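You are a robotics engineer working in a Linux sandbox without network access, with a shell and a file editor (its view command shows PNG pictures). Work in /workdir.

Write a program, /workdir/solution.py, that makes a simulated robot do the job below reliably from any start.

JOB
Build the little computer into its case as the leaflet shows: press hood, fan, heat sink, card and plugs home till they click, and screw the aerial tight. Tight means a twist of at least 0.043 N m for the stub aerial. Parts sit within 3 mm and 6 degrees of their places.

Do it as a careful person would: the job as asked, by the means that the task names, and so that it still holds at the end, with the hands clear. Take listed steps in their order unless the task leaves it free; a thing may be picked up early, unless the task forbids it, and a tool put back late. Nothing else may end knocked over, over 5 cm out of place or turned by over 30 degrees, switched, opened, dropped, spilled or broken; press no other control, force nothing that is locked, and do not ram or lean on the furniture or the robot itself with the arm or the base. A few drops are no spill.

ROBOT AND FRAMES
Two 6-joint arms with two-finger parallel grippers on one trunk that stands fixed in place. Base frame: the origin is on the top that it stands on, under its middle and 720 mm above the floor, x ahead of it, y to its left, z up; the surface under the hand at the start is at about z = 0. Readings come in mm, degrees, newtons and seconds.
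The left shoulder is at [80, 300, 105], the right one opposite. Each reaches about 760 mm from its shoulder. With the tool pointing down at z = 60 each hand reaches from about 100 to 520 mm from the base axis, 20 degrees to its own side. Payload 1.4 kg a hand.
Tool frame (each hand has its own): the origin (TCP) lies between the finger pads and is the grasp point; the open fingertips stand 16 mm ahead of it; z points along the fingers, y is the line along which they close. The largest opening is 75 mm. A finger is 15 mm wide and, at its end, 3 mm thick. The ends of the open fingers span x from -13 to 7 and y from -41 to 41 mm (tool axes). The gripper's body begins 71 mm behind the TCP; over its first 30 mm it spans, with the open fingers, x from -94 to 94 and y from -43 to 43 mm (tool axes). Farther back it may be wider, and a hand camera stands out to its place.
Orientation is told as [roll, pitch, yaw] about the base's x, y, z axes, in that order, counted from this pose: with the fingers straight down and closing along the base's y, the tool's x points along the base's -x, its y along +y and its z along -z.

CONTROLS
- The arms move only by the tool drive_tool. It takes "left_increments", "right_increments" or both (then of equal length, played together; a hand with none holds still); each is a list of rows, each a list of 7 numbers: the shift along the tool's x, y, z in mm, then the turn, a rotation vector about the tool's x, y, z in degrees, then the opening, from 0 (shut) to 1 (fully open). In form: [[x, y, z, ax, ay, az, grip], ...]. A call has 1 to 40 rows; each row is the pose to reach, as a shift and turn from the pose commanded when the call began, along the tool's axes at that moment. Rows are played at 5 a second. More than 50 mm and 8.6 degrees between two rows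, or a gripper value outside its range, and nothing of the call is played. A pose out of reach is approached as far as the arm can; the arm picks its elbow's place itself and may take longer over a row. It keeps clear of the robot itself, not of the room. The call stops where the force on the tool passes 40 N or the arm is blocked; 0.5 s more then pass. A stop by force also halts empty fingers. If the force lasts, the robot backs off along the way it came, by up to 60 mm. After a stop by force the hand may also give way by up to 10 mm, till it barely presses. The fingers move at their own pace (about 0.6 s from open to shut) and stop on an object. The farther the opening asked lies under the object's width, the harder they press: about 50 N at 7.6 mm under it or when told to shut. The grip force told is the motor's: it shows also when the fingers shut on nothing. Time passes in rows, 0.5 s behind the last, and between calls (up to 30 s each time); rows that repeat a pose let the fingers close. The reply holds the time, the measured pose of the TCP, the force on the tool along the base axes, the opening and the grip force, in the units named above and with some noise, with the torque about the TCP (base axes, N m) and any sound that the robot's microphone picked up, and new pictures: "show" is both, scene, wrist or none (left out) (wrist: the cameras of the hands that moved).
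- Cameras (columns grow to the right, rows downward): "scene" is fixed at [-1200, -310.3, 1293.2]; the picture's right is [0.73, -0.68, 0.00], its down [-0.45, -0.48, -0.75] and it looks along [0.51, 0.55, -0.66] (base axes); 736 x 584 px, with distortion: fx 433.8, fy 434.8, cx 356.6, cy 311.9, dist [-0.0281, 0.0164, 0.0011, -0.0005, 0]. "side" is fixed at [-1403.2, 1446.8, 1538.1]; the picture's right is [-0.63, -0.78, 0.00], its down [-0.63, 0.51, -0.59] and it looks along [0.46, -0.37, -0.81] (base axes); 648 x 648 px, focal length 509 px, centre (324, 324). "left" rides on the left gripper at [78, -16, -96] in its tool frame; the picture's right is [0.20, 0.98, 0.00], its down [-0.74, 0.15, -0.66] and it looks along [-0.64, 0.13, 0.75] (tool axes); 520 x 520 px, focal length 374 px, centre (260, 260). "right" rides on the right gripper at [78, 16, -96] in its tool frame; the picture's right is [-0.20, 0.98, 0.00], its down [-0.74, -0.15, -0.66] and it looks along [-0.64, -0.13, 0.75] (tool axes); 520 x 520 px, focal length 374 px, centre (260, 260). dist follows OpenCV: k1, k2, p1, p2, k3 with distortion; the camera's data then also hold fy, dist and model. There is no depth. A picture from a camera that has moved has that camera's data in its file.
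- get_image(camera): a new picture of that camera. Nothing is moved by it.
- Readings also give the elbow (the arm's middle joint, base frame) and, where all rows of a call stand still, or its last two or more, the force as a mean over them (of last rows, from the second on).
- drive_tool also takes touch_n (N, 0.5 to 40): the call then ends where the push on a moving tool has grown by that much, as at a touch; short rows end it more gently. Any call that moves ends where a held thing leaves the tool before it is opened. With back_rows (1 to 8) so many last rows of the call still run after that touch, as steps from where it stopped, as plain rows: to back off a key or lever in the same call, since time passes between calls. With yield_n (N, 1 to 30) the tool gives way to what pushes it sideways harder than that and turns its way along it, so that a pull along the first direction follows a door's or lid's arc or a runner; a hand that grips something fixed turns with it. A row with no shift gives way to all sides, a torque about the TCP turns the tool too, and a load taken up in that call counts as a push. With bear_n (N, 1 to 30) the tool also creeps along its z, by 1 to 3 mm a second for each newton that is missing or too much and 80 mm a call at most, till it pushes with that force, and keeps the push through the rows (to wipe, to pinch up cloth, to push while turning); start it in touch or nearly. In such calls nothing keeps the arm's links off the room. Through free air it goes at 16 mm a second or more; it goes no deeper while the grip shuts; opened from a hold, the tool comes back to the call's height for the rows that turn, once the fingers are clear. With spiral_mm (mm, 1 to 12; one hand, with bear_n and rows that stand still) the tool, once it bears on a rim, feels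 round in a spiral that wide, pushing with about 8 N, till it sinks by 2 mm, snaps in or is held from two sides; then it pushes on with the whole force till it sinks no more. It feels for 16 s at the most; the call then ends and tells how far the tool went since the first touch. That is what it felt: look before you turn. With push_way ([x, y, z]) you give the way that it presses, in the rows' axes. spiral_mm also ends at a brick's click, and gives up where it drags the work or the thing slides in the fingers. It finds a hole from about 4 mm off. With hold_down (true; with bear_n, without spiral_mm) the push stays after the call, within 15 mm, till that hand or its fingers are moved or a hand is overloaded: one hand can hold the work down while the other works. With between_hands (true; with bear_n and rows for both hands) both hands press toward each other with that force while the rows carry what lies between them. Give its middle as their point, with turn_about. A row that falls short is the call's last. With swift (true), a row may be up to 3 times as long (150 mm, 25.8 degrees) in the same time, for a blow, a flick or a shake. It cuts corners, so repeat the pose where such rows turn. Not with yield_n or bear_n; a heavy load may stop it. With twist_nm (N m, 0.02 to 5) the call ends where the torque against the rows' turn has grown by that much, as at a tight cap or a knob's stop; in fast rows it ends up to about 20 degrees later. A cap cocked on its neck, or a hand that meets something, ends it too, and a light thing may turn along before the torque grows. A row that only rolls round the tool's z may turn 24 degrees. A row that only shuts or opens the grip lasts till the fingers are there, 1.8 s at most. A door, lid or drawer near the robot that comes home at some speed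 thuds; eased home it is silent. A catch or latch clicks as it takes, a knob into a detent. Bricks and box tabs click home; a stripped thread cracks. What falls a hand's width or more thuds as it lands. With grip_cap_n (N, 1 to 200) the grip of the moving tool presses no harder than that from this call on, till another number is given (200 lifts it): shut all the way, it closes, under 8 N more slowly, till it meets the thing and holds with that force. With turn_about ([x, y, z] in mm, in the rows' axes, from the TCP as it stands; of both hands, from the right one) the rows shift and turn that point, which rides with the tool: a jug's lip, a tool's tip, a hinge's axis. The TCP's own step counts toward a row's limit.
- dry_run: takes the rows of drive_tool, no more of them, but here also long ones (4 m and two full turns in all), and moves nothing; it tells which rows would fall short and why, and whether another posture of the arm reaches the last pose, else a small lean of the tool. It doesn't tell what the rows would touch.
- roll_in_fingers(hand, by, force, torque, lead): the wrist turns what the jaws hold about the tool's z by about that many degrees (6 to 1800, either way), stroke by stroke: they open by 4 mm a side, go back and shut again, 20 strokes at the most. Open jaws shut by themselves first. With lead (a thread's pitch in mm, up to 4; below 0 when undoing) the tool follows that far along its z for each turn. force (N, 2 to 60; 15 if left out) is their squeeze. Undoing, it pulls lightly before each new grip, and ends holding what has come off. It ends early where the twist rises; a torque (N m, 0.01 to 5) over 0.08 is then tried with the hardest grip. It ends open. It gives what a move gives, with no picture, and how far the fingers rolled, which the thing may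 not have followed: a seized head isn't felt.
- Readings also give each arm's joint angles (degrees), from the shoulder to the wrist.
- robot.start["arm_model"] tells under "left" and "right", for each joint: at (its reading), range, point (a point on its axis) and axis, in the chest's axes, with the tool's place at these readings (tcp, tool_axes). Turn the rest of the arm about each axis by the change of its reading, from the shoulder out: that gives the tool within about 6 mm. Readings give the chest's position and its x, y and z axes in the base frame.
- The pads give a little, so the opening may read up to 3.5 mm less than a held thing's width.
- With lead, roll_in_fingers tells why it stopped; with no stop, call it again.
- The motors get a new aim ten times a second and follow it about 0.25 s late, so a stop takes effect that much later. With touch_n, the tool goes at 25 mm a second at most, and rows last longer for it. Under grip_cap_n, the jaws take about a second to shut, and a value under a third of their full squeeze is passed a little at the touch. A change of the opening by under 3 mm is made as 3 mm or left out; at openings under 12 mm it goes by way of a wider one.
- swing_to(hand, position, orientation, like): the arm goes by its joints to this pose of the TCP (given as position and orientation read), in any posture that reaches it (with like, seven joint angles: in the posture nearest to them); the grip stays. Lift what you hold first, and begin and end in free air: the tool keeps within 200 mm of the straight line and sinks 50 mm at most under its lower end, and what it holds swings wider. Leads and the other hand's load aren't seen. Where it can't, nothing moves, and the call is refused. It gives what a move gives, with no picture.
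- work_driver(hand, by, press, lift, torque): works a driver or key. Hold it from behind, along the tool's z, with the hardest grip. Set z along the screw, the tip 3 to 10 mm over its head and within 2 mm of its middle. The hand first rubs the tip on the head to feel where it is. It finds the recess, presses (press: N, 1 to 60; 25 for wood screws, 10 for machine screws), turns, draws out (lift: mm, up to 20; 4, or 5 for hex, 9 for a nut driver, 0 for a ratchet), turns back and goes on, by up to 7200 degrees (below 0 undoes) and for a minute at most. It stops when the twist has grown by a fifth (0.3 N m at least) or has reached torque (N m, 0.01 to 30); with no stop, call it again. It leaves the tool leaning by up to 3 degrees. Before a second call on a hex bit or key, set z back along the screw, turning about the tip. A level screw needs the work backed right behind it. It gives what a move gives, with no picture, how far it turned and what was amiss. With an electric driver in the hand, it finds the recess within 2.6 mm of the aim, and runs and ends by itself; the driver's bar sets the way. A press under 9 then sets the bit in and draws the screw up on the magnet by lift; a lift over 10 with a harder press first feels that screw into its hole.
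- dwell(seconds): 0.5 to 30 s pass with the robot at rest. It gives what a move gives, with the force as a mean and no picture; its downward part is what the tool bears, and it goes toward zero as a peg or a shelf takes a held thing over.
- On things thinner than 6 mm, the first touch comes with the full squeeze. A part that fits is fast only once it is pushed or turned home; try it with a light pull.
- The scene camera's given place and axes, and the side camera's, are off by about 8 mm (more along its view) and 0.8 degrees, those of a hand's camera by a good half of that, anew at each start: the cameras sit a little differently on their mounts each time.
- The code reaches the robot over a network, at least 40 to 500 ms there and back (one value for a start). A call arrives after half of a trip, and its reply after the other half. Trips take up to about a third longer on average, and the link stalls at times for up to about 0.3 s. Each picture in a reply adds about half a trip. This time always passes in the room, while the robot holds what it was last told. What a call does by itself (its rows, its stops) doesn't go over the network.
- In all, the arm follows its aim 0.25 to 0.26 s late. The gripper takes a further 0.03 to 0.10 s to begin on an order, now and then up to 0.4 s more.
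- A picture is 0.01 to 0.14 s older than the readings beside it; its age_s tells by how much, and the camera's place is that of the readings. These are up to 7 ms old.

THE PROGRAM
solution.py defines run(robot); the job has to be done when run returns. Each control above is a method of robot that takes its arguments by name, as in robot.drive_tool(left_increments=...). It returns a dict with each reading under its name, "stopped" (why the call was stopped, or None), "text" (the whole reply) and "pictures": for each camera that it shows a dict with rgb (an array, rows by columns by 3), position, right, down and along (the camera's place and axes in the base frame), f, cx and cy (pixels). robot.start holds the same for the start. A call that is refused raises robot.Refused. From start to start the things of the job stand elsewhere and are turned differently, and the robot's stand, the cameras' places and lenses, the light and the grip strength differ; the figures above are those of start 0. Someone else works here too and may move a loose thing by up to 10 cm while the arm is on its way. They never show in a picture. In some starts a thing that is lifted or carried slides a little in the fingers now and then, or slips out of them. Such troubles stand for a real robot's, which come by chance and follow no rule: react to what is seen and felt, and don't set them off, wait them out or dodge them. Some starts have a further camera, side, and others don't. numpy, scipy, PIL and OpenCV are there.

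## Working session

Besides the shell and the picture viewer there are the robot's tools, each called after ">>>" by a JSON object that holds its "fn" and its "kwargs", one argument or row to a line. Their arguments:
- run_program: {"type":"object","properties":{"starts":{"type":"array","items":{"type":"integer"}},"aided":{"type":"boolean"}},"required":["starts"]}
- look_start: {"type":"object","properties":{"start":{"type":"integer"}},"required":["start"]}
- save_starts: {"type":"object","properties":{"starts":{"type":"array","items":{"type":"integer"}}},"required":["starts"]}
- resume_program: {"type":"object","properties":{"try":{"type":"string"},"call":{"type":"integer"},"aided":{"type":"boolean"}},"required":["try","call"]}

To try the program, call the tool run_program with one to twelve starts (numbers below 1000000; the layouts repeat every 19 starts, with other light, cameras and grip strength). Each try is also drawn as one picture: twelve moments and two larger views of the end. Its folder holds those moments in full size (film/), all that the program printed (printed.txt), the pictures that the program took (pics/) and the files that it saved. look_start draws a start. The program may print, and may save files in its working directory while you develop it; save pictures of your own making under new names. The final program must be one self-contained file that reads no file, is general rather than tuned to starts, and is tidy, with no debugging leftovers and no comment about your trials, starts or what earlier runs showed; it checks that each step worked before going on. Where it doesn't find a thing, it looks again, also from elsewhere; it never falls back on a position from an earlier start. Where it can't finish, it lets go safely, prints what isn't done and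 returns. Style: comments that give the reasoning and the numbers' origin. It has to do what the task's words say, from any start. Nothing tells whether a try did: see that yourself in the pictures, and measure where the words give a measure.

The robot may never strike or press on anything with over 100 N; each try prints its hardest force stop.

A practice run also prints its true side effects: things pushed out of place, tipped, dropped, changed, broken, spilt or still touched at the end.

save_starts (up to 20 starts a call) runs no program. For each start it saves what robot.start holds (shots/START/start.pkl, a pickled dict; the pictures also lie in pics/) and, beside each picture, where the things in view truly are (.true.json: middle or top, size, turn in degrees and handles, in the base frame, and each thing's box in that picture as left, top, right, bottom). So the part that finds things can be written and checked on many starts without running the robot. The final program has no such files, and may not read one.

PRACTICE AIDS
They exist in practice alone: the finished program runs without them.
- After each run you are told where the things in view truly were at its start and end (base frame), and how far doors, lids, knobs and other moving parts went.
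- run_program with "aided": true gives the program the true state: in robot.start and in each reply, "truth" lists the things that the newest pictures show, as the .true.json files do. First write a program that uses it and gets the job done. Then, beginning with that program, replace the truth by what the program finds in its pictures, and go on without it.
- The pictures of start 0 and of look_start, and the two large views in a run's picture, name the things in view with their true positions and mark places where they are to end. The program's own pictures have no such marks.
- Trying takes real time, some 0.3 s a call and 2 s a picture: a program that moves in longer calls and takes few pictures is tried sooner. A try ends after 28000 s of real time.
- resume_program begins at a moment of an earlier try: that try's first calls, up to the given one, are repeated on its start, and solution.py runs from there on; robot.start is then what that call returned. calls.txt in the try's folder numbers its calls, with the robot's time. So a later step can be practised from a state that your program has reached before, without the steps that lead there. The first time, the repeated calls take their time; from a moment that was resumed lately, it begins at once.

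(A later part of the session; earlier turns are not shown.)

```bash
cd /workdir; cat src/p0_head.py src/p1_shapes.py
```

```text
"""Build the little computer into its case, in the leaflet's order.

The arms' readings are off by millimetres and degrees, far more than the parts' chamfers allow.
So everything is done by sight: edge models of the parts are fitted to the hand cameras' pictures,
and one Kalman filter turns these fits into the places of the parts and the errors of the arms.
A part is lined up over its place in one picture with that place, pressed home, and looked at again.
Lengths are in mm and angles in degrees throughout.
"""
import functools
import itertools
from dataclasses import dataclass

import cv2
import numpy as np
from scipy.optimize import nnls

cv2.setNumThreads(1)


class Trouble(Exception):
    """A step that did not work; the message says what was seen or felt."""


class Missing(Trouble):
    """A thing is not where it was, and has to be looked for."""


# ---------------------------------------------------------------------------------------------
# Rigid motions, as 4 x 4 matrices. A small one is also a 6-vector: shift, then rotation vector.

def pose(shift=(0, 0, 0), turn=(0, 0, 0)):
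    m = np.eye(4)
    m[:3, :3] = cv2.Rodrigues(np.radians(np.array(turn, float)))[0]
    m[:3, 3] = shift
    return m


def frame(axes, origin):
    """A pose from axes (as columns) that were told with rounding."""
    u, _, v = np.linalg.svd(axes)
    m = pose(origin)
    m[:3, :3] = u @ v
    return m


def flat(x=0.0, y=0.0, z=0.0, yaw=0.0):
    return pose((x, y, z), (0, 0, yaw))


def inv(m):
    out = np.eye(4)
    out[:3, :3] = m[:3, :3].T
    out[:3, 3] = -m[:3, :3].T @ m[:3, 3]
    return out


def step(d):
    return pose(d[:3], d[3:])


def diff(a, b):
    """The 6-vector d, in the axes of a, with a @ step(d) = b."""
    m = inv(a) @ b
    return np.concatenate([m[:3, 3], np.degrees(cv2.Rodrigues(m[:3, :3])[0].ravel())])


def adjoint(m):
    """Carries a small motion from the frame m into the frame that m is given in."""
    out = np.zeros((6, 6))
    out[:3, :3] = out[3:, 3:] = m[:3, :3]
    out[:3, 3:] = np.radians(np.cross(m[:3, 3], m[:3, :3].T).T)
    return out


def carry(m, points):
    return points @ m[:3, :3].T + m[:3, 3]


def norm(v):
    return np.linalg.norm(v, axis=-1)


def unit(v):
    return v / np.maximum(norm(v), 1e-12)[..., None]


def wrap(angle):
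    return (angle + 180) % 360 - 180


def tilt_of(m):
    return np.degrees(np.arccos(np.clip(m[2, 2], -1, 1)))


DOWN = pose(turn=(0, 180, 0))  # the tool at roll, pitch and yaw 0
WIDEST = 75.0  # the opening at grip 1


# ---------------------------------------------------------------------------------------------
# Shapes: edges to look for, and convex solids that hide edges and stand in the hand's way.

CORNERS = ((1, 1), (-1, 1), (-1, -1), (1, -1))


def oblong(width, depth, radius=0.0):
    """A rectangle's outline, anticlockwise, with rounded corners if there is a radius."""
    if not radius:
        return np.multiply(CORNERS, (width / 2, depth / 2))
    arcs = np.pi / 2 * (np.arange(4)[:, None] + np.linspace(0, 1, 4))
    centres = oblong(width - 2 * radius, depth - 2 * radius)[:, None]
    return (centres + radius * np.stack([np.cos(arcs), np.sin(arcs)], -1)).reshape(-1, 2)


def circle(diameter, sides=16, turn=0.0):
    angles = np.radians(turn + 360 * np.arange(sides) / sides)
    return diameter / 2 * np.c_[np.cos(angles), np.sin(angles)]


def level(outline, at, z):
    return np.c_[outline + at, np.full(len(outline), z)]


class Shape:
    def __init__(self):
        self.edges, self.solids = [], []

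    def edge(self, start, end, face, other_face, weight=1.0):
        columns = np.broadcast_arrays(*map(np.atleast_2d, (start, end, face, other_face)))
        self.edges.append(np.c_[np.hstack(columns), np.full(len(columns[0]), weight)])

    def hull(self, rings, foot=True, solid=True, edges=True, hollow=False, weight=1.0):
        """A convex body through a stack of rings, or with hollow a hole of that form."""
        after = [np.roll(ring, -1, 0) for ring in rings]
        sides = [unit(np.cross(after[i + 1] - rings[i], rings[i + 1] - after[i])) for i in range(len(rings) - 1)]
        bottom, top = (unit(np.cross(rings[i], after[i]).sum(0)) for i in (0, -1))
        faces = [-bottom] + [-side if hollow else side for side in sides] + [top]
        if edges:
            for i in range(0 if foot else 1, len(rings)):
                self.edge(rings[i], after[i], faces[i], faces[i + 1], weight)
        if edges and not hollow:
            for low, high, side in zip(rings, rings[1:], sides):
                self.edge(low, high, side, np.roll(side, 1, 0), weight)
        if solid and not hollow:
            points, normals = np.concatenate(rings), np.concatenate(sides + [[-bottom, top]])
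            middle = (points.max(0) + points.min(0)) / 2
            self.solids.append((normals, (points @ normals.T).max(0), middle, norm(points - middle).max()))
        return self

    def loft(self, at, levels, **how):
        return self.hull([level(outline, at, z) for z, outline in levels], **how)

    def prism(self, at, outline, low, high, **how):
        return self.loft(at, [(low, outline), (high, outline)], **how)

    def turned(self, at, profile, **how):
        return self.loft(at, [(z, circle(diameter)) for z, diameter in profile], **how)

    def mark(self, at, outline, z, weight=1.0):
        """An outline that shows on a level face: print, or the mouth of a hole."""
        ring = level(outline, at, z)
        self.edge(ring, np.roll(ring, -1, 0), (0, 0, 1), (0, 0, 0), weight)
        return self

    def done(self, spacing=1.0):
        """Cuts the edges into samples."""
        edges = np.concatenate(self.edges)
        lengths = norm(edges[:, 3:6] - edges[:, :3])
        counts = np.maximum(np.round(lengths / spacing), 1).astype(int)
        part = np.concatenate([(np.arange(n) + 0.5) / n for n in counts])
        start, end, self.face, self.other_face, weight = np.split(np.repeat(edges, counts, 0), [3, 6, 9, 12], 1)
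        self.points, self.way = start + (end - start) * part[:, None], unit(end - start)
        self.length, self.weight = np.repeat(lengths / counts, counts), weight[:, 0]
        # A crease of 45 degrees or more shows by itself, a softer one only on the outline.
        self.sharp = (self.face * self.other_face).sum(1) < 0.72
        self.low, self.high = self.points.min(0), self.points.max(0)
        self.middle, self.radius = (self.low + self.high) / 2, norm(self.high - self.low) / 2
        # One sample for each 4 mm cube is enough to tell how near two shapes come.
        self.sparse = self.points[np.unique(np.round(self.points / 4), axis=0, return_index=True)[1]]
        return self

    def hides(self, eye, points, grow=-0.08):
        """Which of the points lie behind or inside a solid, seen from the eye."""
        hidden = np.zeros(len(points), bool)
        rays = points - eye
        ranges = norm(rays)
        for normals, offsets, middle, radius in self.solids:
            along = rays @ (middle - eye) / ranges
            near = ((middle - eye) ** 2).sum() - along ** 2 < (radius + 1 + grow) ** 2
            k = np.flatnonzero(near & ~hidden & (along - radius < ranges))
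            if len(k):
                rate = rays[k] @ normals.T + 1e-12
                cut = (offsets + grow - normals @ eye) / rate
                hidden[k] = np.where(rate < 0, cut, 0).max(1) < np.minimum(np.where(rate > 0, cut, 1).min(1), 1)
        return hidden

    def distance(self, points, most):
        """How near the points come to a solid (never too much), counted up to most."""
        for normals, offsets, middle, radius in self.solids:
            near = points[norm(points - middle) < radius + most]
            if len(near):
                most = min(most, (near @ normals.T - offsets).max(1).min())
        return most


def gap(a, at_a, b, at_b, most):
    """The room between two placed shapes, counted up to most."""
    b_in_a = inv(at_a) @ at_b
    if norm(carry(b_in_a, b.middle) - a.middle) > a.radius + b.radius + most:
        return most
    return b.distance(carry(inv(b_in_a), a.sparse), a.distance(carry(b_in_a, b.sparse), most))


# The sizes below were measured in close pictures from several sides, to about 0.1 mm. Each part's
# origin is under its middle; put together, all have the base's axes, with its FRONT mark at -y.

def base_shape():
    s = Shape().prism((0, 0), oblong(149.1, 99.6, 7.4), 2.7, 10)
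    s.prism((3.4, 0), oblong(57, 30), 10, 15.9, foot=False)
    for a, b in CORNERS:
        s.turned((39 * a, 23.5 * b), [(10, 7.8), (15.9, 7.8)])
        s.turned((39 * a, 23.5 * b), [(15.9, 3.9), (21.2, 3.9), (23, 1.7)], foot=False)
    for a in (1, -1):
        s.turned((53 * a, 16 * a), [(10, 6), (15.6, 6), (19, 2.6)])
        s.mark((26.3 * a, 0), np.array([[0, -45.7], [4, -35], [-4, -35]]), 10, weight=2)
    return s.done()


def board_shape():
    s = Shape().prism((0, 0), oblong(88, 56, 2.1), 0, 1.9)
    for a, b in CORNERS:
        s.mark((39 * a, 23.5 * b), circle(5), 1.9)
    s.loft((-18, -8), [(1.9, oblong(13.8, 13.8)), (4.8, oblong(13.8, 13.8)), (6, oblong(12.2, 12.2))])
    s.loft((-14, 19), [(1.9, oblong(27.9, 3.3)), (7, oblong(27.9, 3.3)), (8, oblong(27, 1.6))])
    for y in (0, -17):
        s.prism((22.05, y), oblong(16, 8.7), 1.9, 15.3)
    s.prism((26, 18), circle(8.8, 6, 30), 1.9, 8.7)
    s.turned((26, 18), [(8.7, 5), (15.2, 5), (16.9, 3.1)], foot=False)
    s.turned((3.1, -20.9), [(1.9, 5.8), (9.6, 5.8)])
    s.prism((-39.9, 0), oblong(7.7, 9.8), 1.9, 5.4)
    s.prism((3.9, -2.1), oblong(8.2, 11.8), 1.9, 3.2, foot=False)
    return s.done()


def sink_shape():
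    """A plate with 25 fins; the inner ones stand in each other's shade, and show only their tops."""
    s = Shape().prism((0, 0), oblong(22, 22), 0, 6, weight=0).mark((0, 0), oblong(22, 22), 0)
    for at in itertools.product(4.8 * np.arange(-2, 3), repeat=2):
        s.prism(at, oblong(3, 3), 6, 18, foot=False, edges=max(np.abs(at)) > 9, weight=0.5).mark(at, oblong(3, 3), 18, 0.5)
    return s.done()


def card_shape():
    s = Shape().prism((0, 0), oblong(33, 7.9), 0, 8).prism((0, 0), oblong(33, 2), 8, 24.8)
    for x in (-8.1, 8.1):
        s.prism((x, 0), oblong(9.9, 4.7), 11.9, 20.8)
    return s.done(0.7)


def hood_shape():
    s = Shape().prism((0, 0), oblong(117.7, 58.7, 3), 35.2, 37.8, solid=False)
    s.prism((24, 0), oblong(28, 51), 35.2, 37.8, hollow=True)
    for at, size in (((-24, 0), (68, 58.7)), ((48, 0), (20, 58.7)), ((24, 27.4), (30, 3.8)), ((24, -27.4), (30, 3.8))):
        s.prism(at, oblong(*size), 35.2, 37.8, edges=False)  # the roof round the window
    s.mark((-18, -8), circle(25, 32), 37.8)
    for a, b in CORNERS:
        s.turned((-18 + 13 * a, -8 + 13 * b), [(37.8, 2.9), (43, 2.9), (43.8, 1.4)])
    for a in (1, -1):
        s.prism((57.2 * a, 0), oblong(3.6, 58.2), 9.5, 35.2, foot=False)
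        s.prism((53.1 * a, 0), oblong(12, 58.5), 0, 9.5)
    return s.done()


def fan_shape():
    s = Shape().prism((0, 0), oblong(34, 34, 2), 0, 14.9, solid=False)
    s.prism((0, 0), oblong(34, 34, 2), 0, 13.4, edges=False)
    for a, b in CORNERS:
        s.mark((13 * a, 13 * b), circle(3.8), 14.9)
    return s.mark((0, 0), circle(21.5, 32), 14.9).mark((0, 0), circle(9.9, 24), 13.5).done()


def aerial_shape():
    s = Shape().turned((0, 0), [(0, 10.6), (8, 10.6)])
    for profile in ([(8, 10.8), (50.6, 10.8)], [(50.6, 10.8), (57, 7.8)], [(57, 7.8), (90, 6.3), (92, 4.4)]):
        s.turned((0, 0), profile, foot=False)
    return s.done()


def plug_shape(height):
    """A metal end, a body with edges rounded by 2 mm, and a dark band that stands a little proud."""
    arc = [(2 * np.sin(a), oblong(14 + 4 * np.cos(a), 4.35 + 4 * np.cos(a), 2 * np.cos(a) + 0.05)) for a in np.radians([0, 30, 60, 90])]
    s = Shape().prism((0, 0), oblong(12, 4.5), 0, 10.6, weight=0.5)
    s.loft((0, 0), [(12.5 - z, outline) for z, outline in arc[::-1]] + [(height - 2 + z, outline) for z, outline in arc])
    return s.prism((0, 0), oblong(18.4, 8.75, 2), height - 11.2, height - 9.6, solid=False, weight=0.6).done()


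def holder_shape():
    s = Shape().prism((0, 0), oblong(110, 80), 0, 11.8)
    for x in (-28, 28):
        s.prism((x, -20), oblong(21.7, 14.3), 11.8, 22)
    return s.done()


@functools.lru_cache(40)
def hand_shape(opening):
    """The fingers at this opening, with their carriages and the gripper's body behind them."""
    def section(z, side):
        back = (16 - z) / 72
        inner, outer = 3.6 * back - 0.35, np.interp(-z, [-16, 11, 56], [2.84, 7.3, 25.3])
        front, rear = 4.8 + 1.24 * back, -7.8 - 62.6 * back
        ring = np.array([[front, inner, z], [front, outer, z], [rear, inner + 2, z], [rear, inner, z]])
        ring[:, 1] = side * (ring[:, 1] + opening / 2)
        return ring[::side]

    s = Shape()
    for side in (1, -1):
        s.hull([section(-11, side), section(16, side)], foot=False)
        s.hull([section(-56, side), section(-11, side)], edges=False)
        low, high = section(-50, side), section(-11, side)
        faces = unit(np.cross(np.roll(high, -1, 0) - low, high - np.roll(low, -1, 0)))
        s.edge(low, high, faces, np.roll(faces, 1, 0))
    # Weight 0: these only hide things and take up room. The body's size is the data sheet's.
    s.prism((-39, 0), oblong(110, opening + 76), -75, -54, weight=0)
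    s.prism((-39, 0), oblong(110, 100), -190, -75, weight=0)
    s.prism((78, 0), oblong(40, 70), -125, -73, solid=False, weight=0)
    return s.done(1.5)
```

```bash
cd /workdir; cat src/p2_vision.py
```

```text
# ---------------------------------------------------------------------------------------------
# Pictures: fitting a shape's edges to those that a picture shows.

class Picture:
    FAINT = 0.06  # the contrast, as a part of the brightness for each pixel, of an edge that counts half

    def __init__(self, picture):
        self.rgb, self.focal = picture["rgb"], picture["f"]
        self.centre = np.array([picture["cx"], picture["cy"]]) - 0.5
        self.size = np.array(self.rgb.shape[1::-1])
        self.image = cv2.GaussianBlur(self.rgb.astype(np.float32) / 255, (0, 0), 0.6)
        self.gx, self.gy = (cv2.Scharr(self.image, cv2.CV_32F, *way) / 32 for way in ((1, 0), (0, 1)))
        self.light = self.image.mean(2) + 0.08
        self.maps, self.colours = None, {}

    def project(self, points):
        return self.focal * points[..., :2] / points[..., 2:] + self.centre

    def inside(self, points, margin=3):
        pixels = self.project(points)
        return (points[..., 2] > 20) & ((pixels > margin) & (pixels < self.size - 1 - margin)).all(-1)

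    @staticmethod
    def sample(image, pixels, how=cv2.INTER_LINEAR):
        pixels = pixels.astype(np.float32)
        return cv2.remap(image, pixels[..., 0], pixels[..., 1], how, borderMode=cv2.BORDER_REPLICATE)

    def tint(self):
        """The logarithms of red to green, of blue to green and of brightness, less the table's,
        which takes out the camera's colour cast. The table is the commonest colour near its tan."""
        logs = np.log(self.image + 0.03)
        tint = np.dstack([logs[..., 0] - logs[..., 1], logs[..., 2] - logs[..., 1], logs.mean(2)])
        some, table = tint[::4, ::4].reshape(-1, 3), np.array([0.16, -0.26, 0])
        for width in (0.12, 0.08, 0.05, 0.05):
            table = np.average(some, 0, np.exp(-0.5 * (norm((some - table)[:, :2]) / width) ** 2) + 1e-12)
        return tint - table.astype(np.float32)

    def likeness(self, colour):
        """How like the colour each pixel is, or one within two pixels of it (0 to 1)."""
        if colour not in self.colours:
            mean, spread = np.array(colour, np.float32)
            self.colours[colour] = cv2.dilate(np.exp(-0.5 * (((self.tint - mean) / spread) ** 2).sum(2)), np.ones((4, 4)))
        return self.colours[colour]

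    def bare(self):
        """Where the picture shows nothing but table: its colour, and no edge nearby."""
        plain = np.hypot(norm(self.gx), norm(self.gy)) < self.FAINT * self.light
        tan = norm(cv2.blur(self.tint, (3, 3))[..., :2] / TABLE[1][:2]) < 1.2
        return cv2.morphologyEx(np.uint8(plain & tan), cv2.MORPH_OPEN, np.ones((9, 9)))

    def visible(self, shape, at, others):
        """The edge samples in view, for a shape at this pose to the camera and the others round it."""
        eye = inv(at)[:3, 3]
        to_eye = unit(eye - shape.points)
        a, b = (to_eye * shape.face).sum(1), (to_eye * shape.other_face).sum(1)
        k = np.flatnonzero(np.where(shape.sharp, np.maximum(a, b) > 0.06, a * b < 0) & (shape.weight > 0))
        k = k[self.inside(carry(at, shape.points[k]))]
        k = k[~shape.hides(eye, shape.points[k])]
        for other, other_at, grow in others:
            back = inv(other_at)
            k = k[~other.hides(back[:3, 3], carry(back @ at, shape.points[k]), grow)]
        return k

    def lines(self, shape, at, k):
        """For these samples: place to the camera, pixel, normal in the picture, and weight in pixels."""
        points = carry(at, shape.points[k])
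        pixels = self.project(points)
        along = 10 * (self.project(points + 0.1 * shape.way[k] @ at[:3, :3].T) - pixels)
        return points, pixels, unit(along)[:, ::-1] * (-1, 1), norm(along) * shape.length[k] * shape.weight[k]

    def match(self, pixels, normals, spread):
        """How far along each normal the likeliest edge lies, and how sure it is (0 to 1)."""
        reach = np.ceil(2.2 * spread + 1)
        offsets = np.arange(-reach, reach + 0.01, 0.5)
        at = pixels[:, None] + offsets[:, None] * normals[:, None]
        gx, gy = (self.sample(g, at, cv2.INTER_CUBIC) for g in (self.gx, self.gy))
        nx, ny = normals.T[..., None, None]
        across, along = norm(gx * nx + gy * ny), norm(gy * nx - gx * ny)[:, 1:-1]
        a, b, c = across[:, :-2], across[:, 1:-1], across[:, 2:]
        peaks = offsets[1:-1] + 0.25 * np.clip((a - c) / np.minimum(a - 2 * b + c, -1e-9), -1, 1)
        contrast = np.maximum(b - 1.2 * along, 0) / self.sample(self.light, at)[:, 1:-1]
        sure = ((b >= a) & (b > c)) * contrast ** 2 / (contrast ** 2 + self.FAINT ** 2)
        merit = sure * (1 + 1.5 * np.minimum(contrast, 0.5)) * np.exp(-0.5 * (peaks / spread) ** 2)
        best = np.arange(len(merit)), merit.argmax(1)
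        return peaks[best], sure[best]

    def slopes(self, points, normals, at):
        """How each sample moves along its normal, in pixels, for a small motion of the shape."""
        g = np.c_[normals, -(normals * points[:, :2]).sum(1) / points[:, 2]] * (self.focal / points[:, 2:])
        return np.c_[g @ at[:3, :3], np.radians(np.cross(points - at[:3, 3], g) @ at[:3, :3])]

    def fit(self, shape, at, prior, cov, others, spreads=(3, 2, 1.4, 1, 1, 0.8)):
        """Pulls the shape onto the picture's edges, within ever narrower bands (pixels)."""
        stiffness = np.linalg.inv(cov)
        for i, spread in enumerate(spreads):
            if i % 3 == 0:
                k = self.visible(shape, at, others)
            if len(k) < 20:
                return NO_FIT
            points, pixels, normals, weight = self.lines(shape, at, k)
            miss, sure = self.match(pixels, normals, spread)
            slopes, pull, d = self.slopes(points, normals, at), stiffness @ diff(at, prior), np.zeros(6)
            for _ in range(3):
                # Blur ties neighbouring pixels together: three of them count as one measurement.
                w = sure * weight / 3 / ((spread / 2) ** 2 + (miss - slopes @ d) ** 2)
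                info = slopes.T @ (slopes * w[:, None])
                d = np.linalg.solve(info + stiffness, slopes.T @ (w * miss) + pull)
            at = at @ step(d)
        miss = miss - slopes @ d
        score = np.average(sure * np.exp(-0.5 * (miss / 0.7) ** 2), weights=weight)
        return Fit(at, float(score), float(weight.sum()), info, slopes.T @ (w * miss))

    def edge_maps(self):
        """For each of 12 directions, how much nearer an edge of it lies than is usual thereabouts."""
        if self.maps is None:
            xx, xy, yy = ((a * b).sum(2) for a, b in ((self.gx, self.gx), (self.gx, self.gy), (self.gy, self.gy)))
            power = np.hypot(xx - yy, 2 * xy)
            sure = power / (power + (1.3 * self.FAINT * self.light) ** 2)
            heading = np.arctan2(2 * xy, xx - yy)
            self.maps = []
            for angle in np.arange(12) * np.pi / 6:
                m = sure * np.maximum(3 * np.cos(heading - np.float32(angle)) - 2, 0)
                m = cv2.GaussianBlur(cv2.dilate(m, np.ones((2, 2))), (0, 0), 1.0)
                self.maps.append(m - 0.7 * cv2.blur(m, (15, 15)))
        return self.maps

    def slide(self, shape, at, cov, k, reach, samples=150):
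        """The best match of the edge samples k within reach pixels, and the likeliest pose that gives it."""
        k = k[self.inside(carry(at, shape.points[k]))]
        if len(k) < 20:
            return 0.0, at
        points, pixels, normals, weight = self.lines(shape, at, k)
        picks = np.searchsorted(np.cumsum(weight), (np.arange(samples) + 0.5) / samples * weight.sum())
        ways = np.round(np.arctan2(normals[picks, 1], normals[picks, 0]) * 12 / np.pi).astype(int) % 12
        maps, votes = self.edge_maps(), np.zeros((2 * reach + 1, 2 * reach + 1), np.float32)
        for (u, v), way in zip(np.round(pixels[picks] + 0.5).astype(int), ways):
            top, left = max(reach - v, 0), max(reach - u, 0)
            patch = maps[way][v - reach + top:v + reach + 1, u - reach + left:u + reach + 1]
            votes[top:top + patch.shape[0], left:left + patch.shape[1]] += patch
        shift = np.array(np.unravel_index(votes.argmax(), votes.shape))[::-1] - reach
        middle = carry(inv(at), points[picks].mean(0))
        goal = self.project(carry(at, middle)) + shift
        for _ in range(3):
            point = carry(at, middle)
            slopes = self.slopes(np.array([point, point]), np.eye(2), at)
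            at = at @ step(cov @ slopes.T @ np.linalg.solve(slopes @ cov @ slopes.T, goal - self.project(point)))
        return float(votes.max()) / samples, at

    def search(self, shape, at, cov, others, keep=3):
        """Fits a shape that may be further off than fit reaches: up to 2.5 deviations of cov."""
        points = carry(at, shape.sparse)
        points = points[self.inside(points)]
        if len(points) < 5:
            return NO_FIT
        root = np.linalg.cholesky(cov)
        moves = np.stack([self.slopes(points, np.tile(way, (len(points), 1)), at) @ root for way in np.eye(2)], 1)
        reach = int(np.clip(3 * np.linalg.norm(moves.mean(0), 2), 4, 70))
        # Sliding covers any shift in the picture. What is left over (mostly turn and size) is
        # tried in steps of 2.5 pixels or more, along the two ways in which it is largest.
        _, sizes, ways = np.linalg.svd((moves - moves.mean(0)).reshape(-1, 6) / np.sqrt(len(points)), False)
        counts = np.minimum(np.floor(sizes[:2] + 0.2), (5, 2))
        strides = 2.5 / np.maximum(counts + 0.5, 1)
        k = self.visible(shape, at, others)
        slid = [self.slide(shape, at @ step(root @ ((mix * strides) @ ways[:2])), cov, k, reach)
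                for mix in itertools.product(*(np.arange(-n, n + 1) for n in counts))]
        slid.sort(key=lambda found: -found[0])
        widest = max(3.0, 2.5 * sizes[2], *(strides * sizes[:2]))
        spreads = np.geomspace(widest, 0.8, 4 + round(3 * np.log(widest)))
        return max((self.fit(shape, start, at, cov, others, spreads) for _, start in slid[:keep]), key=lambda fit: fit.score)


@dataclass
class Fit:
    at: np.ndarray    # the shape's pose to the camera
    score: float      # the part of its visible edges that the picture bears out
    pixels: float     # the length of these edges
    info: np.ndarray  # what the picture alone tells of the pose (inverse covariance) ...
    pull: np.ndarray  # ... and where it would move it (times info)


NO_FIT = Fit(np.eye(4), 0.0, 0.0, np.zeros((6, 6)), np.zeros(6))
```

```bash
cd /workdir; cat src/p3_arm.py
```

```text
# ---------------------------------------------------------------------------------------------
# An arm as its motors read it.

class Arm:
    JOINTS = [0, 1, 3, 4, 5, 6]  # the third of the seven that are listed does not move
    # Friction stops each joint this far short of its aim. The amount repeats well, so a joint
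    # that always arrives from the same side, aimed that much beyond, lands within 0.1 degrees.
    LAG = np.array([0.38, 0.95, 0.75, 0.58, 0.75, 0.6])
    # The sides to arrive from: those of a hand that sinks; the first and fifth cancel sideways.
    ARRIVE = np.array([1, 1, 1, -1, 1, 1])
    RUN_UP = np.array([0.7, 1.1, 1.1, 1.1, 1.0, 0.9])  # longer than a joint's jerk as it breaks loose
    JERK = 0.3  # a joint that breaks loose jumps about this far: smaller moves are left out
    STIFFNESS = np.array([1.4, 1.4, 1.4, 0.175, 0.175, 0.175])  # N m a degree, from lag and force readings

    def __init__(self, robot, side):
        self.robot, self.side = robot, side
        model, chest = robot.start["arm_model"][side], robot.start["chest position"]
        self.zero = np.array(model["at"])[self.JOINTS]
        self.points = np.array(model["point"])[self.JOINTS] + chest
        self.axes = unit(np.array(model["axis"])[self.JOINTS])
        self.limits = np.array(model["range"], float)[self.JOINTS].T
        # Leaning back further or folding tighter, the arm would meet its own stand.
        self.limits[0, 1], self.limits[1, 2] = -38, 148
        self.tool_at_zero = frame(np.transpose(model["tool_axes"]), np.add(model["tcp"], chest))
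        self.clicks = 0
        self.read(robot.start)
        self.aim, self.doubt, self.grip = self.tool, 1.0, min(self.opening / WIDEST, 1)
        self.surprise = np.zeros(6)  #D

    def chain(self, joints):
        """The tool's pose, and a point and the axis of each joint."""
        m, points, axes = np.eye(4), [], []
        for point, axis, angle in zip(self.points, self.axes, joints - self.zero):
            points.append(carry(m, point))
            axes.append(m[:3, :3] @ axis)
            link = pose(turn=axis * angle)
            link[:3, 3] = point - link[:3, :3] @ point
            m = m @ link
        return m @ self.tool_at_zero, np.array(points), np.array(axes)

    def forward(self, joints):
        return self.chain(joints)[0]

    def solve(self, goal, seed=None, margin=None):
        """Joint angles for a pose, or None. With a margin they keep so far inside their
        limits, and the tool leans as much as that needs."""
        if seed is None:
            reach = goal[:2, 3] - self.points[0, :2]
            bearing, yaw = np.degrees(np.arctan2([reach[1], -goal[0, 1]], [reach[0], goal[1, 1]]))
            seed = np.array([bearing, 0, 0, 0, 0, wrap(bearing - yaw)]) * self.axes[0, 2] + (0, 20, 90, 70, 90, 0)
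        joints, weights = np.array(seed, float), np.array([1, 1, 1, 0.5, 0.5, 0.5])
        for _ in range(25):
            tool, points, axes = self.chain(joints)
            error = weights * (np.kron(np.eye(2), tool[:3, :3]) @ diff(tool, goal))
            slopes = weights[:, None] * np.c_[np.radians(np.cross(axes, tool[:3, 3] - points)), axes].T
            move = np.linalg.solve(slopes.T @ slopes + 0.002 * np.eye(6), slopes.T @ error)
            move *= 25 / max(np.abs(move).max(), 25)
            if margin is not None:
                allowed = np.clip(joints + move, self.limits[0] + margin, self.limits[1] - margin) - joints
                held = 1e4 * (np.abs(allowed - move) > 1e-6)
                move = np.linalg.solve(slopes.T @ slopes + np.diag(0.002 + held), slopes.T @ error + held * allowed)
                move *= 25 / max(np.abs(move).max(), 25)
            joints += move
            if np.abs(move).max() < 0.01:
                return joints if norm(error[:3]) < (0.1 if margin is None else 5) else None
        return None

    def slack(self, joints):
        """How far the joints stay from their limits, their lag allowed for."""
        return -np.inf if joints is None else (np.minimum(joints - self.limits[0], self.limits[1] - joints) - self.LAG).min()

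    def read(self, reply):
        self.reply = reply
        self.clicks += any(line.startswith("heard") and ("snap" in line or "click" in line) for line in reply["text"].splitlines())
        roll, pitch, yaw = reply[self.side + "_orientation"]
        turned = flat(yaw=yaw) @ pose(turn=(0, pitch, 0)) @ pose(turn=(roll, 0, 0))
        self.tool = pose(reply[self.side + "_position"]) @ turned @ DOWN
        listed = np.array(reply[self.side + "_joint angles"])[self.JOINTS]
        solved = self.solve(self.tool, listed)  # the pose is told more finely than the angles
        self.joints = listed if solved is None else solved
        self.opening = reply[self.side + "_opening"]

    def push(self):
        """The upward force on the tool; friction alone shows as up to 4 N."""
        return self.reply[self.side + "_ft_force"][2]

    def aimed(self):
        joints = self.solve(self.aim, self.joints)
        return self.joints if joints is None else joints

    def drive(self, poses, grip=None, **options):
        """Plays the poses as rows; tells whether all were played. Rows count from the pose last
        commanded, which is not told, so it is kept in aim, and guessed anew after any stop."""
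        self.grip = self.grip if grip is None else float(np.clip(grip, 0, 1))
        show = options.pop("show", "none")
        for first in range(0, len(poses), 40):
            part = poses[first:first + 40]
            rows = [diff(self.aim, goal).tolist() + [self.grip] for goal in part]
            options["show"] = show if first + 40 >= len(poses) else "none"
            self.read(self.robot.drive_tool(**{self.side + "_increments": rows}, **options))
            self.aim = part[-1]
            if self.reply["stopped"] or "out of reach" in self.reply["text"]:
                self.aim, self.doubt = self.tool, 1.0
                return False
        return True

    def between(self, start, end, stride):
        """Evenly spaced joint angles from start to end, that move the tool by at most stride mm
        and 8.2 degrees each (a row may have 50 and 8.6)."""
        count = 1
        while True:
            way = np.linspace(start, end, count + 1)
            tools = [self.forward(joints) for joints in way]
            steps = np.array([diff(a, b) for a, b in zip(tools, tools[1:])])
            excess = max(norm(steps[:, :3]).max() / stride, norm(steps[:, 3:]).max() / 8.2)
            if excess <= 1:
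                return list(way[1:])
            count = max(count + 1, int(count * excess))

    def follow(self, way, exact=False, **options):
        """Plays joint angles through free air. Where the joints end, less the lag that their
        last motion leaves, shows what was really commanded. That is averaged into aim: each
        ending scatters by 0.15 degrees, and the lag changes by 0.3 over 30 degrees of travel."""
        expected = self.joints
        for joints in way:
            expected = np.clip(expected, joints - self.LAG, joints + self.LAG)
        doubt = self.doubt + min(norm(way[-1] - self.joints) / 100, 0.4) ** 2 + 0.003
        if not self.drive([self.forward(joints) for joints in way], **options):
            return False
        gain = 0 if self.push() > 6 else doubt / (doubt + (0.15 if exact else 0.5) ** 2)
        self.surprise = self.joints - expected  #D
        self.aim, self.doubt = self.forward(way[-1] + gain * (self.joints - expected)), doubt * (1 - gain)
        return True

    def leading(self, way):
        """Rows for a way that starts where the joints are. Each joint is aimed ahead by its lag from
        the first row on, so that all of them start together."""
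        moves = np.diff(way, axis=0)
        ahead = self.LAG * np.clip(3 * moves / (np.abs(moves).mean(0) + 1e-9), -1, 1)
        return np.where(np.abs(moves).sum(0) > self.JERK, way[1:] + ahead, way[0])

    def rates(self, joints, point):
        """How a point of the tool moves with each joint, in mm a degree."""
        tool, points, axes = self.chain(joints)
        return np.radians(np.cross(axes, carry(tool, point) - points))

    def load(self, joints, point, force):
        """How far beyond these angles to aim, for the joints' springs to press straight down with
        this force at a point of the tool. (An aim that only lies deeper would tilt the soft wrist.)"""
        return -force * np.degrees(self.rates(joints, point)[:, 2]) / 1000 / self.STIFFNESS

    def swing(self, joints, point, drop):
        """The joint angles after the shoulder alone has lowered a point of the tool by drop."""
        return joints - np.eye(6)[1] * drop / self.rates(joints, point)[1, 2]

    def landing(self, joints, point):
        """The rows that bring every joint to its angle from the usual side. Some run-ups are
        lengthened, so that the given point of the tool comes straight down."""
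        sideways = (self.ARRIVE[:, None] * self.rates(joints, point))[:, :2].T
        longer = nnls(np.r_[sideways, np.diag([0.5, 9, 9, 0.3, 0.3, 9])], np.r_[-sideways @ self.RUN_UP, np.zeros(6)])[0]
        run_up = self.ARRIVE * (self.RUN_UP + longer)
        rows = [-run_up - self.ARRIVE * self.LAG] * 2 + [self.ARRIVE * self.LAG - left * run_up for left in (0.85, 0.4, 0, 0)]
        return list(np.clip(joints + rows, self.limits[0] + 2, self.limits[1] - 2))


# ---------------------------------------------------------------------------------------------
# What is known: a tree of frames with one covariance over all of them (an error-state Kalman
# filter). A part hangs from the table, a hand or another part; a camera from its hand.

class Belief:
    # What a joint's gear gives under the hand's weight, in degrees for each mm of its lever.
    SAG = np.array([0, 0.0009, 0.0009, 0.006, 0.006, 0])
    BIAS = np.array([1.2, 1.2, 1.2, 1.5, 1.5, 2.5])  # the readings' lasting errors
    STRAY = np.array([0.12, 0.12, 0.12, 0.2, 0.2, 0.2])  # and those that change with the posture

    def __init__(self, arms):
        self.arms, self.slots, self.cov = arms, {}, np.zeros((0, 0))
        self.parent, self.local, self.errors, self.posture = {}, {}, {}, {}
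        for side, arm in arms.items():
            self.put(side + " foot", "table", pose(arm.points[0]), (4, 4, 2, 0.5, 0.5, 0.5))
            camera = arm.robot.start["pictures"][side]
            mount = inv(arm.tool) @ frame(np.c_[camera["right"], camera["down"], camera["along"]], camera["position"])
            self.put(side + " eye", side, mount, (2.5, 2.5, 5.5, 0.35, 0.35, 0.35))
            for kind, spread in (("bias", self.BIAS), ("stray", self.STRAY)):
                self.renew((side, kind), spread)
                self.errors[side, kind] = np.zeros(6)
            self.posture[side] = arm.joints

    def renew(self, key, spread):
        if key not in self.slots:
            self.slots[key] = slice(len(self.cov), len(self.cov) + 6)
            self.cov = np.pad(self.cov, (0, 6))
        self.cov[self.slots[key]] = self.cov[:, self.slots[key]] = 0
        self.loosen(key, spread)

    def loosen(self, key, spread):
        """Adds doubt: six standard deviations, or a covariance."""
        self.cov[self.slots[key], self.slots[key]] += np.diag(np.square(spread)) if np.ndim(spread) == 1 else spread

    def put(self, name, parent, local, spread):
        self.parent[name], self.local[name] = parent, local
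        self.renew(name, spread)

    def attach(self, name, parent):
        """Hangs a frame from another parent, where it is."""
        local, slopes = self.relative(parent, name)
        change = np.eye(len(self.cov))
        change[self.slots[name]] = slopes
        self.parent[name], self.local[name], self.cov = parent, local, change @ self.cov @ change.T

    def offsets(self, side, joints):
        tool, points, axes = self.arms[side].chain(joints)
        levers = (np.cross(carry(tool, np.array([-35, 0, -100])) - points, (0, 0, -1)) * axes).sum(1)
        return self.errors[side, "bias"] + self.errors[side, "stray"] + self.SAG * levers

    def stand(self, side):
        return self.local[side + " foot"] @ pose(-self.arms[side].points[0])

    def tool_at(self, side, joints):
        """Where the tool truly is when the joints read so."""
        return self.stand(side) @ self.arms[side].forward(joints + self.offsets(side, joints))

    def joints_for(self, side, goal, seed=None, margin=None):
        """What the joints must read for the tool to be truly at the goal, or None."""
        arm, goal = self.arms[side], inv(self.stand(side)) @ goal
        joints = arm.solve(goal, seed)
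        if margin is None:
            return None if joints is None else joints - self.offsets(side, joints - self.offsets(side, joints))
        near = seed if joints is None else joints
        return arm.solve(goal @ inv(arm.forward(near + self.offsets(side, near))) @ arm.forward(near), seed, margin)

    def where(self, name):
        if name == "table":
            return np.eye(4)
        if name in self.arms:
            return self.tool_at(name, self.arms[name].joints)
        return self.where(self.parent[name]) @ self.local[name]

    def slopes(self, name):
        """How the frame moves, in the table's axes, with each number of the state."""
        if name == "table":
            return np.zeros((6, len(self.cov)))
        if name in self.arms:
            out, (_, points, axes) = self.slopes(name + " foot"), self.arms[name].chain(self.arms[name].joints)
            out[:, self.slots[name, "bias"]] = out[:, self.slots[name, "stray"]] = np.c_[np.radians(np.cross(points, axes)), axes].T
        else:
            out = self.slopes(self.parent[name])
            out[:, self.slots[name]] = adjoint(self.where(name))
        return out

    def relative(self, a, b):
        """The pose of b in a, and how it moves with the state."""
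        at = self.where(b)
        return inv(self.where(a)) @ at, adjoint(inv(at)) @ (self.slopes(b) - self.slopes(a))

    def moved(self, side):
        """The passing errors fade over some 40 degrees of motion, and new ones come."""
        joints, key = self.arms[side].joints, (side, "stray")
        kept = np.exp(-norm(joints - self.posture[side]) / 40 - 0.02)
        self.errors[key] *= kept
        self.cov[self.slots[key]] *= kept
        self.cov[:, self.slots[key]] *= kept
        self.loosen(key, self.STRAY * np.sqrt(1 - kept ** 2))
        self.posture[side] = joints

    def learn(self, eye, name, fit, floor):
        """Takes in a fit. No fit is better than the shape's sizes are: floor is its least covariance."""
        at, slopes = self.relative(eye, name)
        soften = np.linalg.inv(np.eye(6) + fit.info @ floor)
        info, evidence = soften @ fit.info, soften @ (fit.info @ diff(at, fit.at) + fit.pull)
        gain = self.cov @ slopes.T @ np.linalg.inv(np.eye(6) + info @ slopes @ self.cov @ slopes.T)
        change = gain @ evidence
        self.cov -= gain @ info @ slopes @ self.cov
        self.cov = (self.cov + self.cov.T) / 2
        for key, slot in self.slots.items():
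            if key in self.local:
                self.local[key] = self.local[key] @ step(change[slot])
            else:
                self.errors[key] += change[slot]
```

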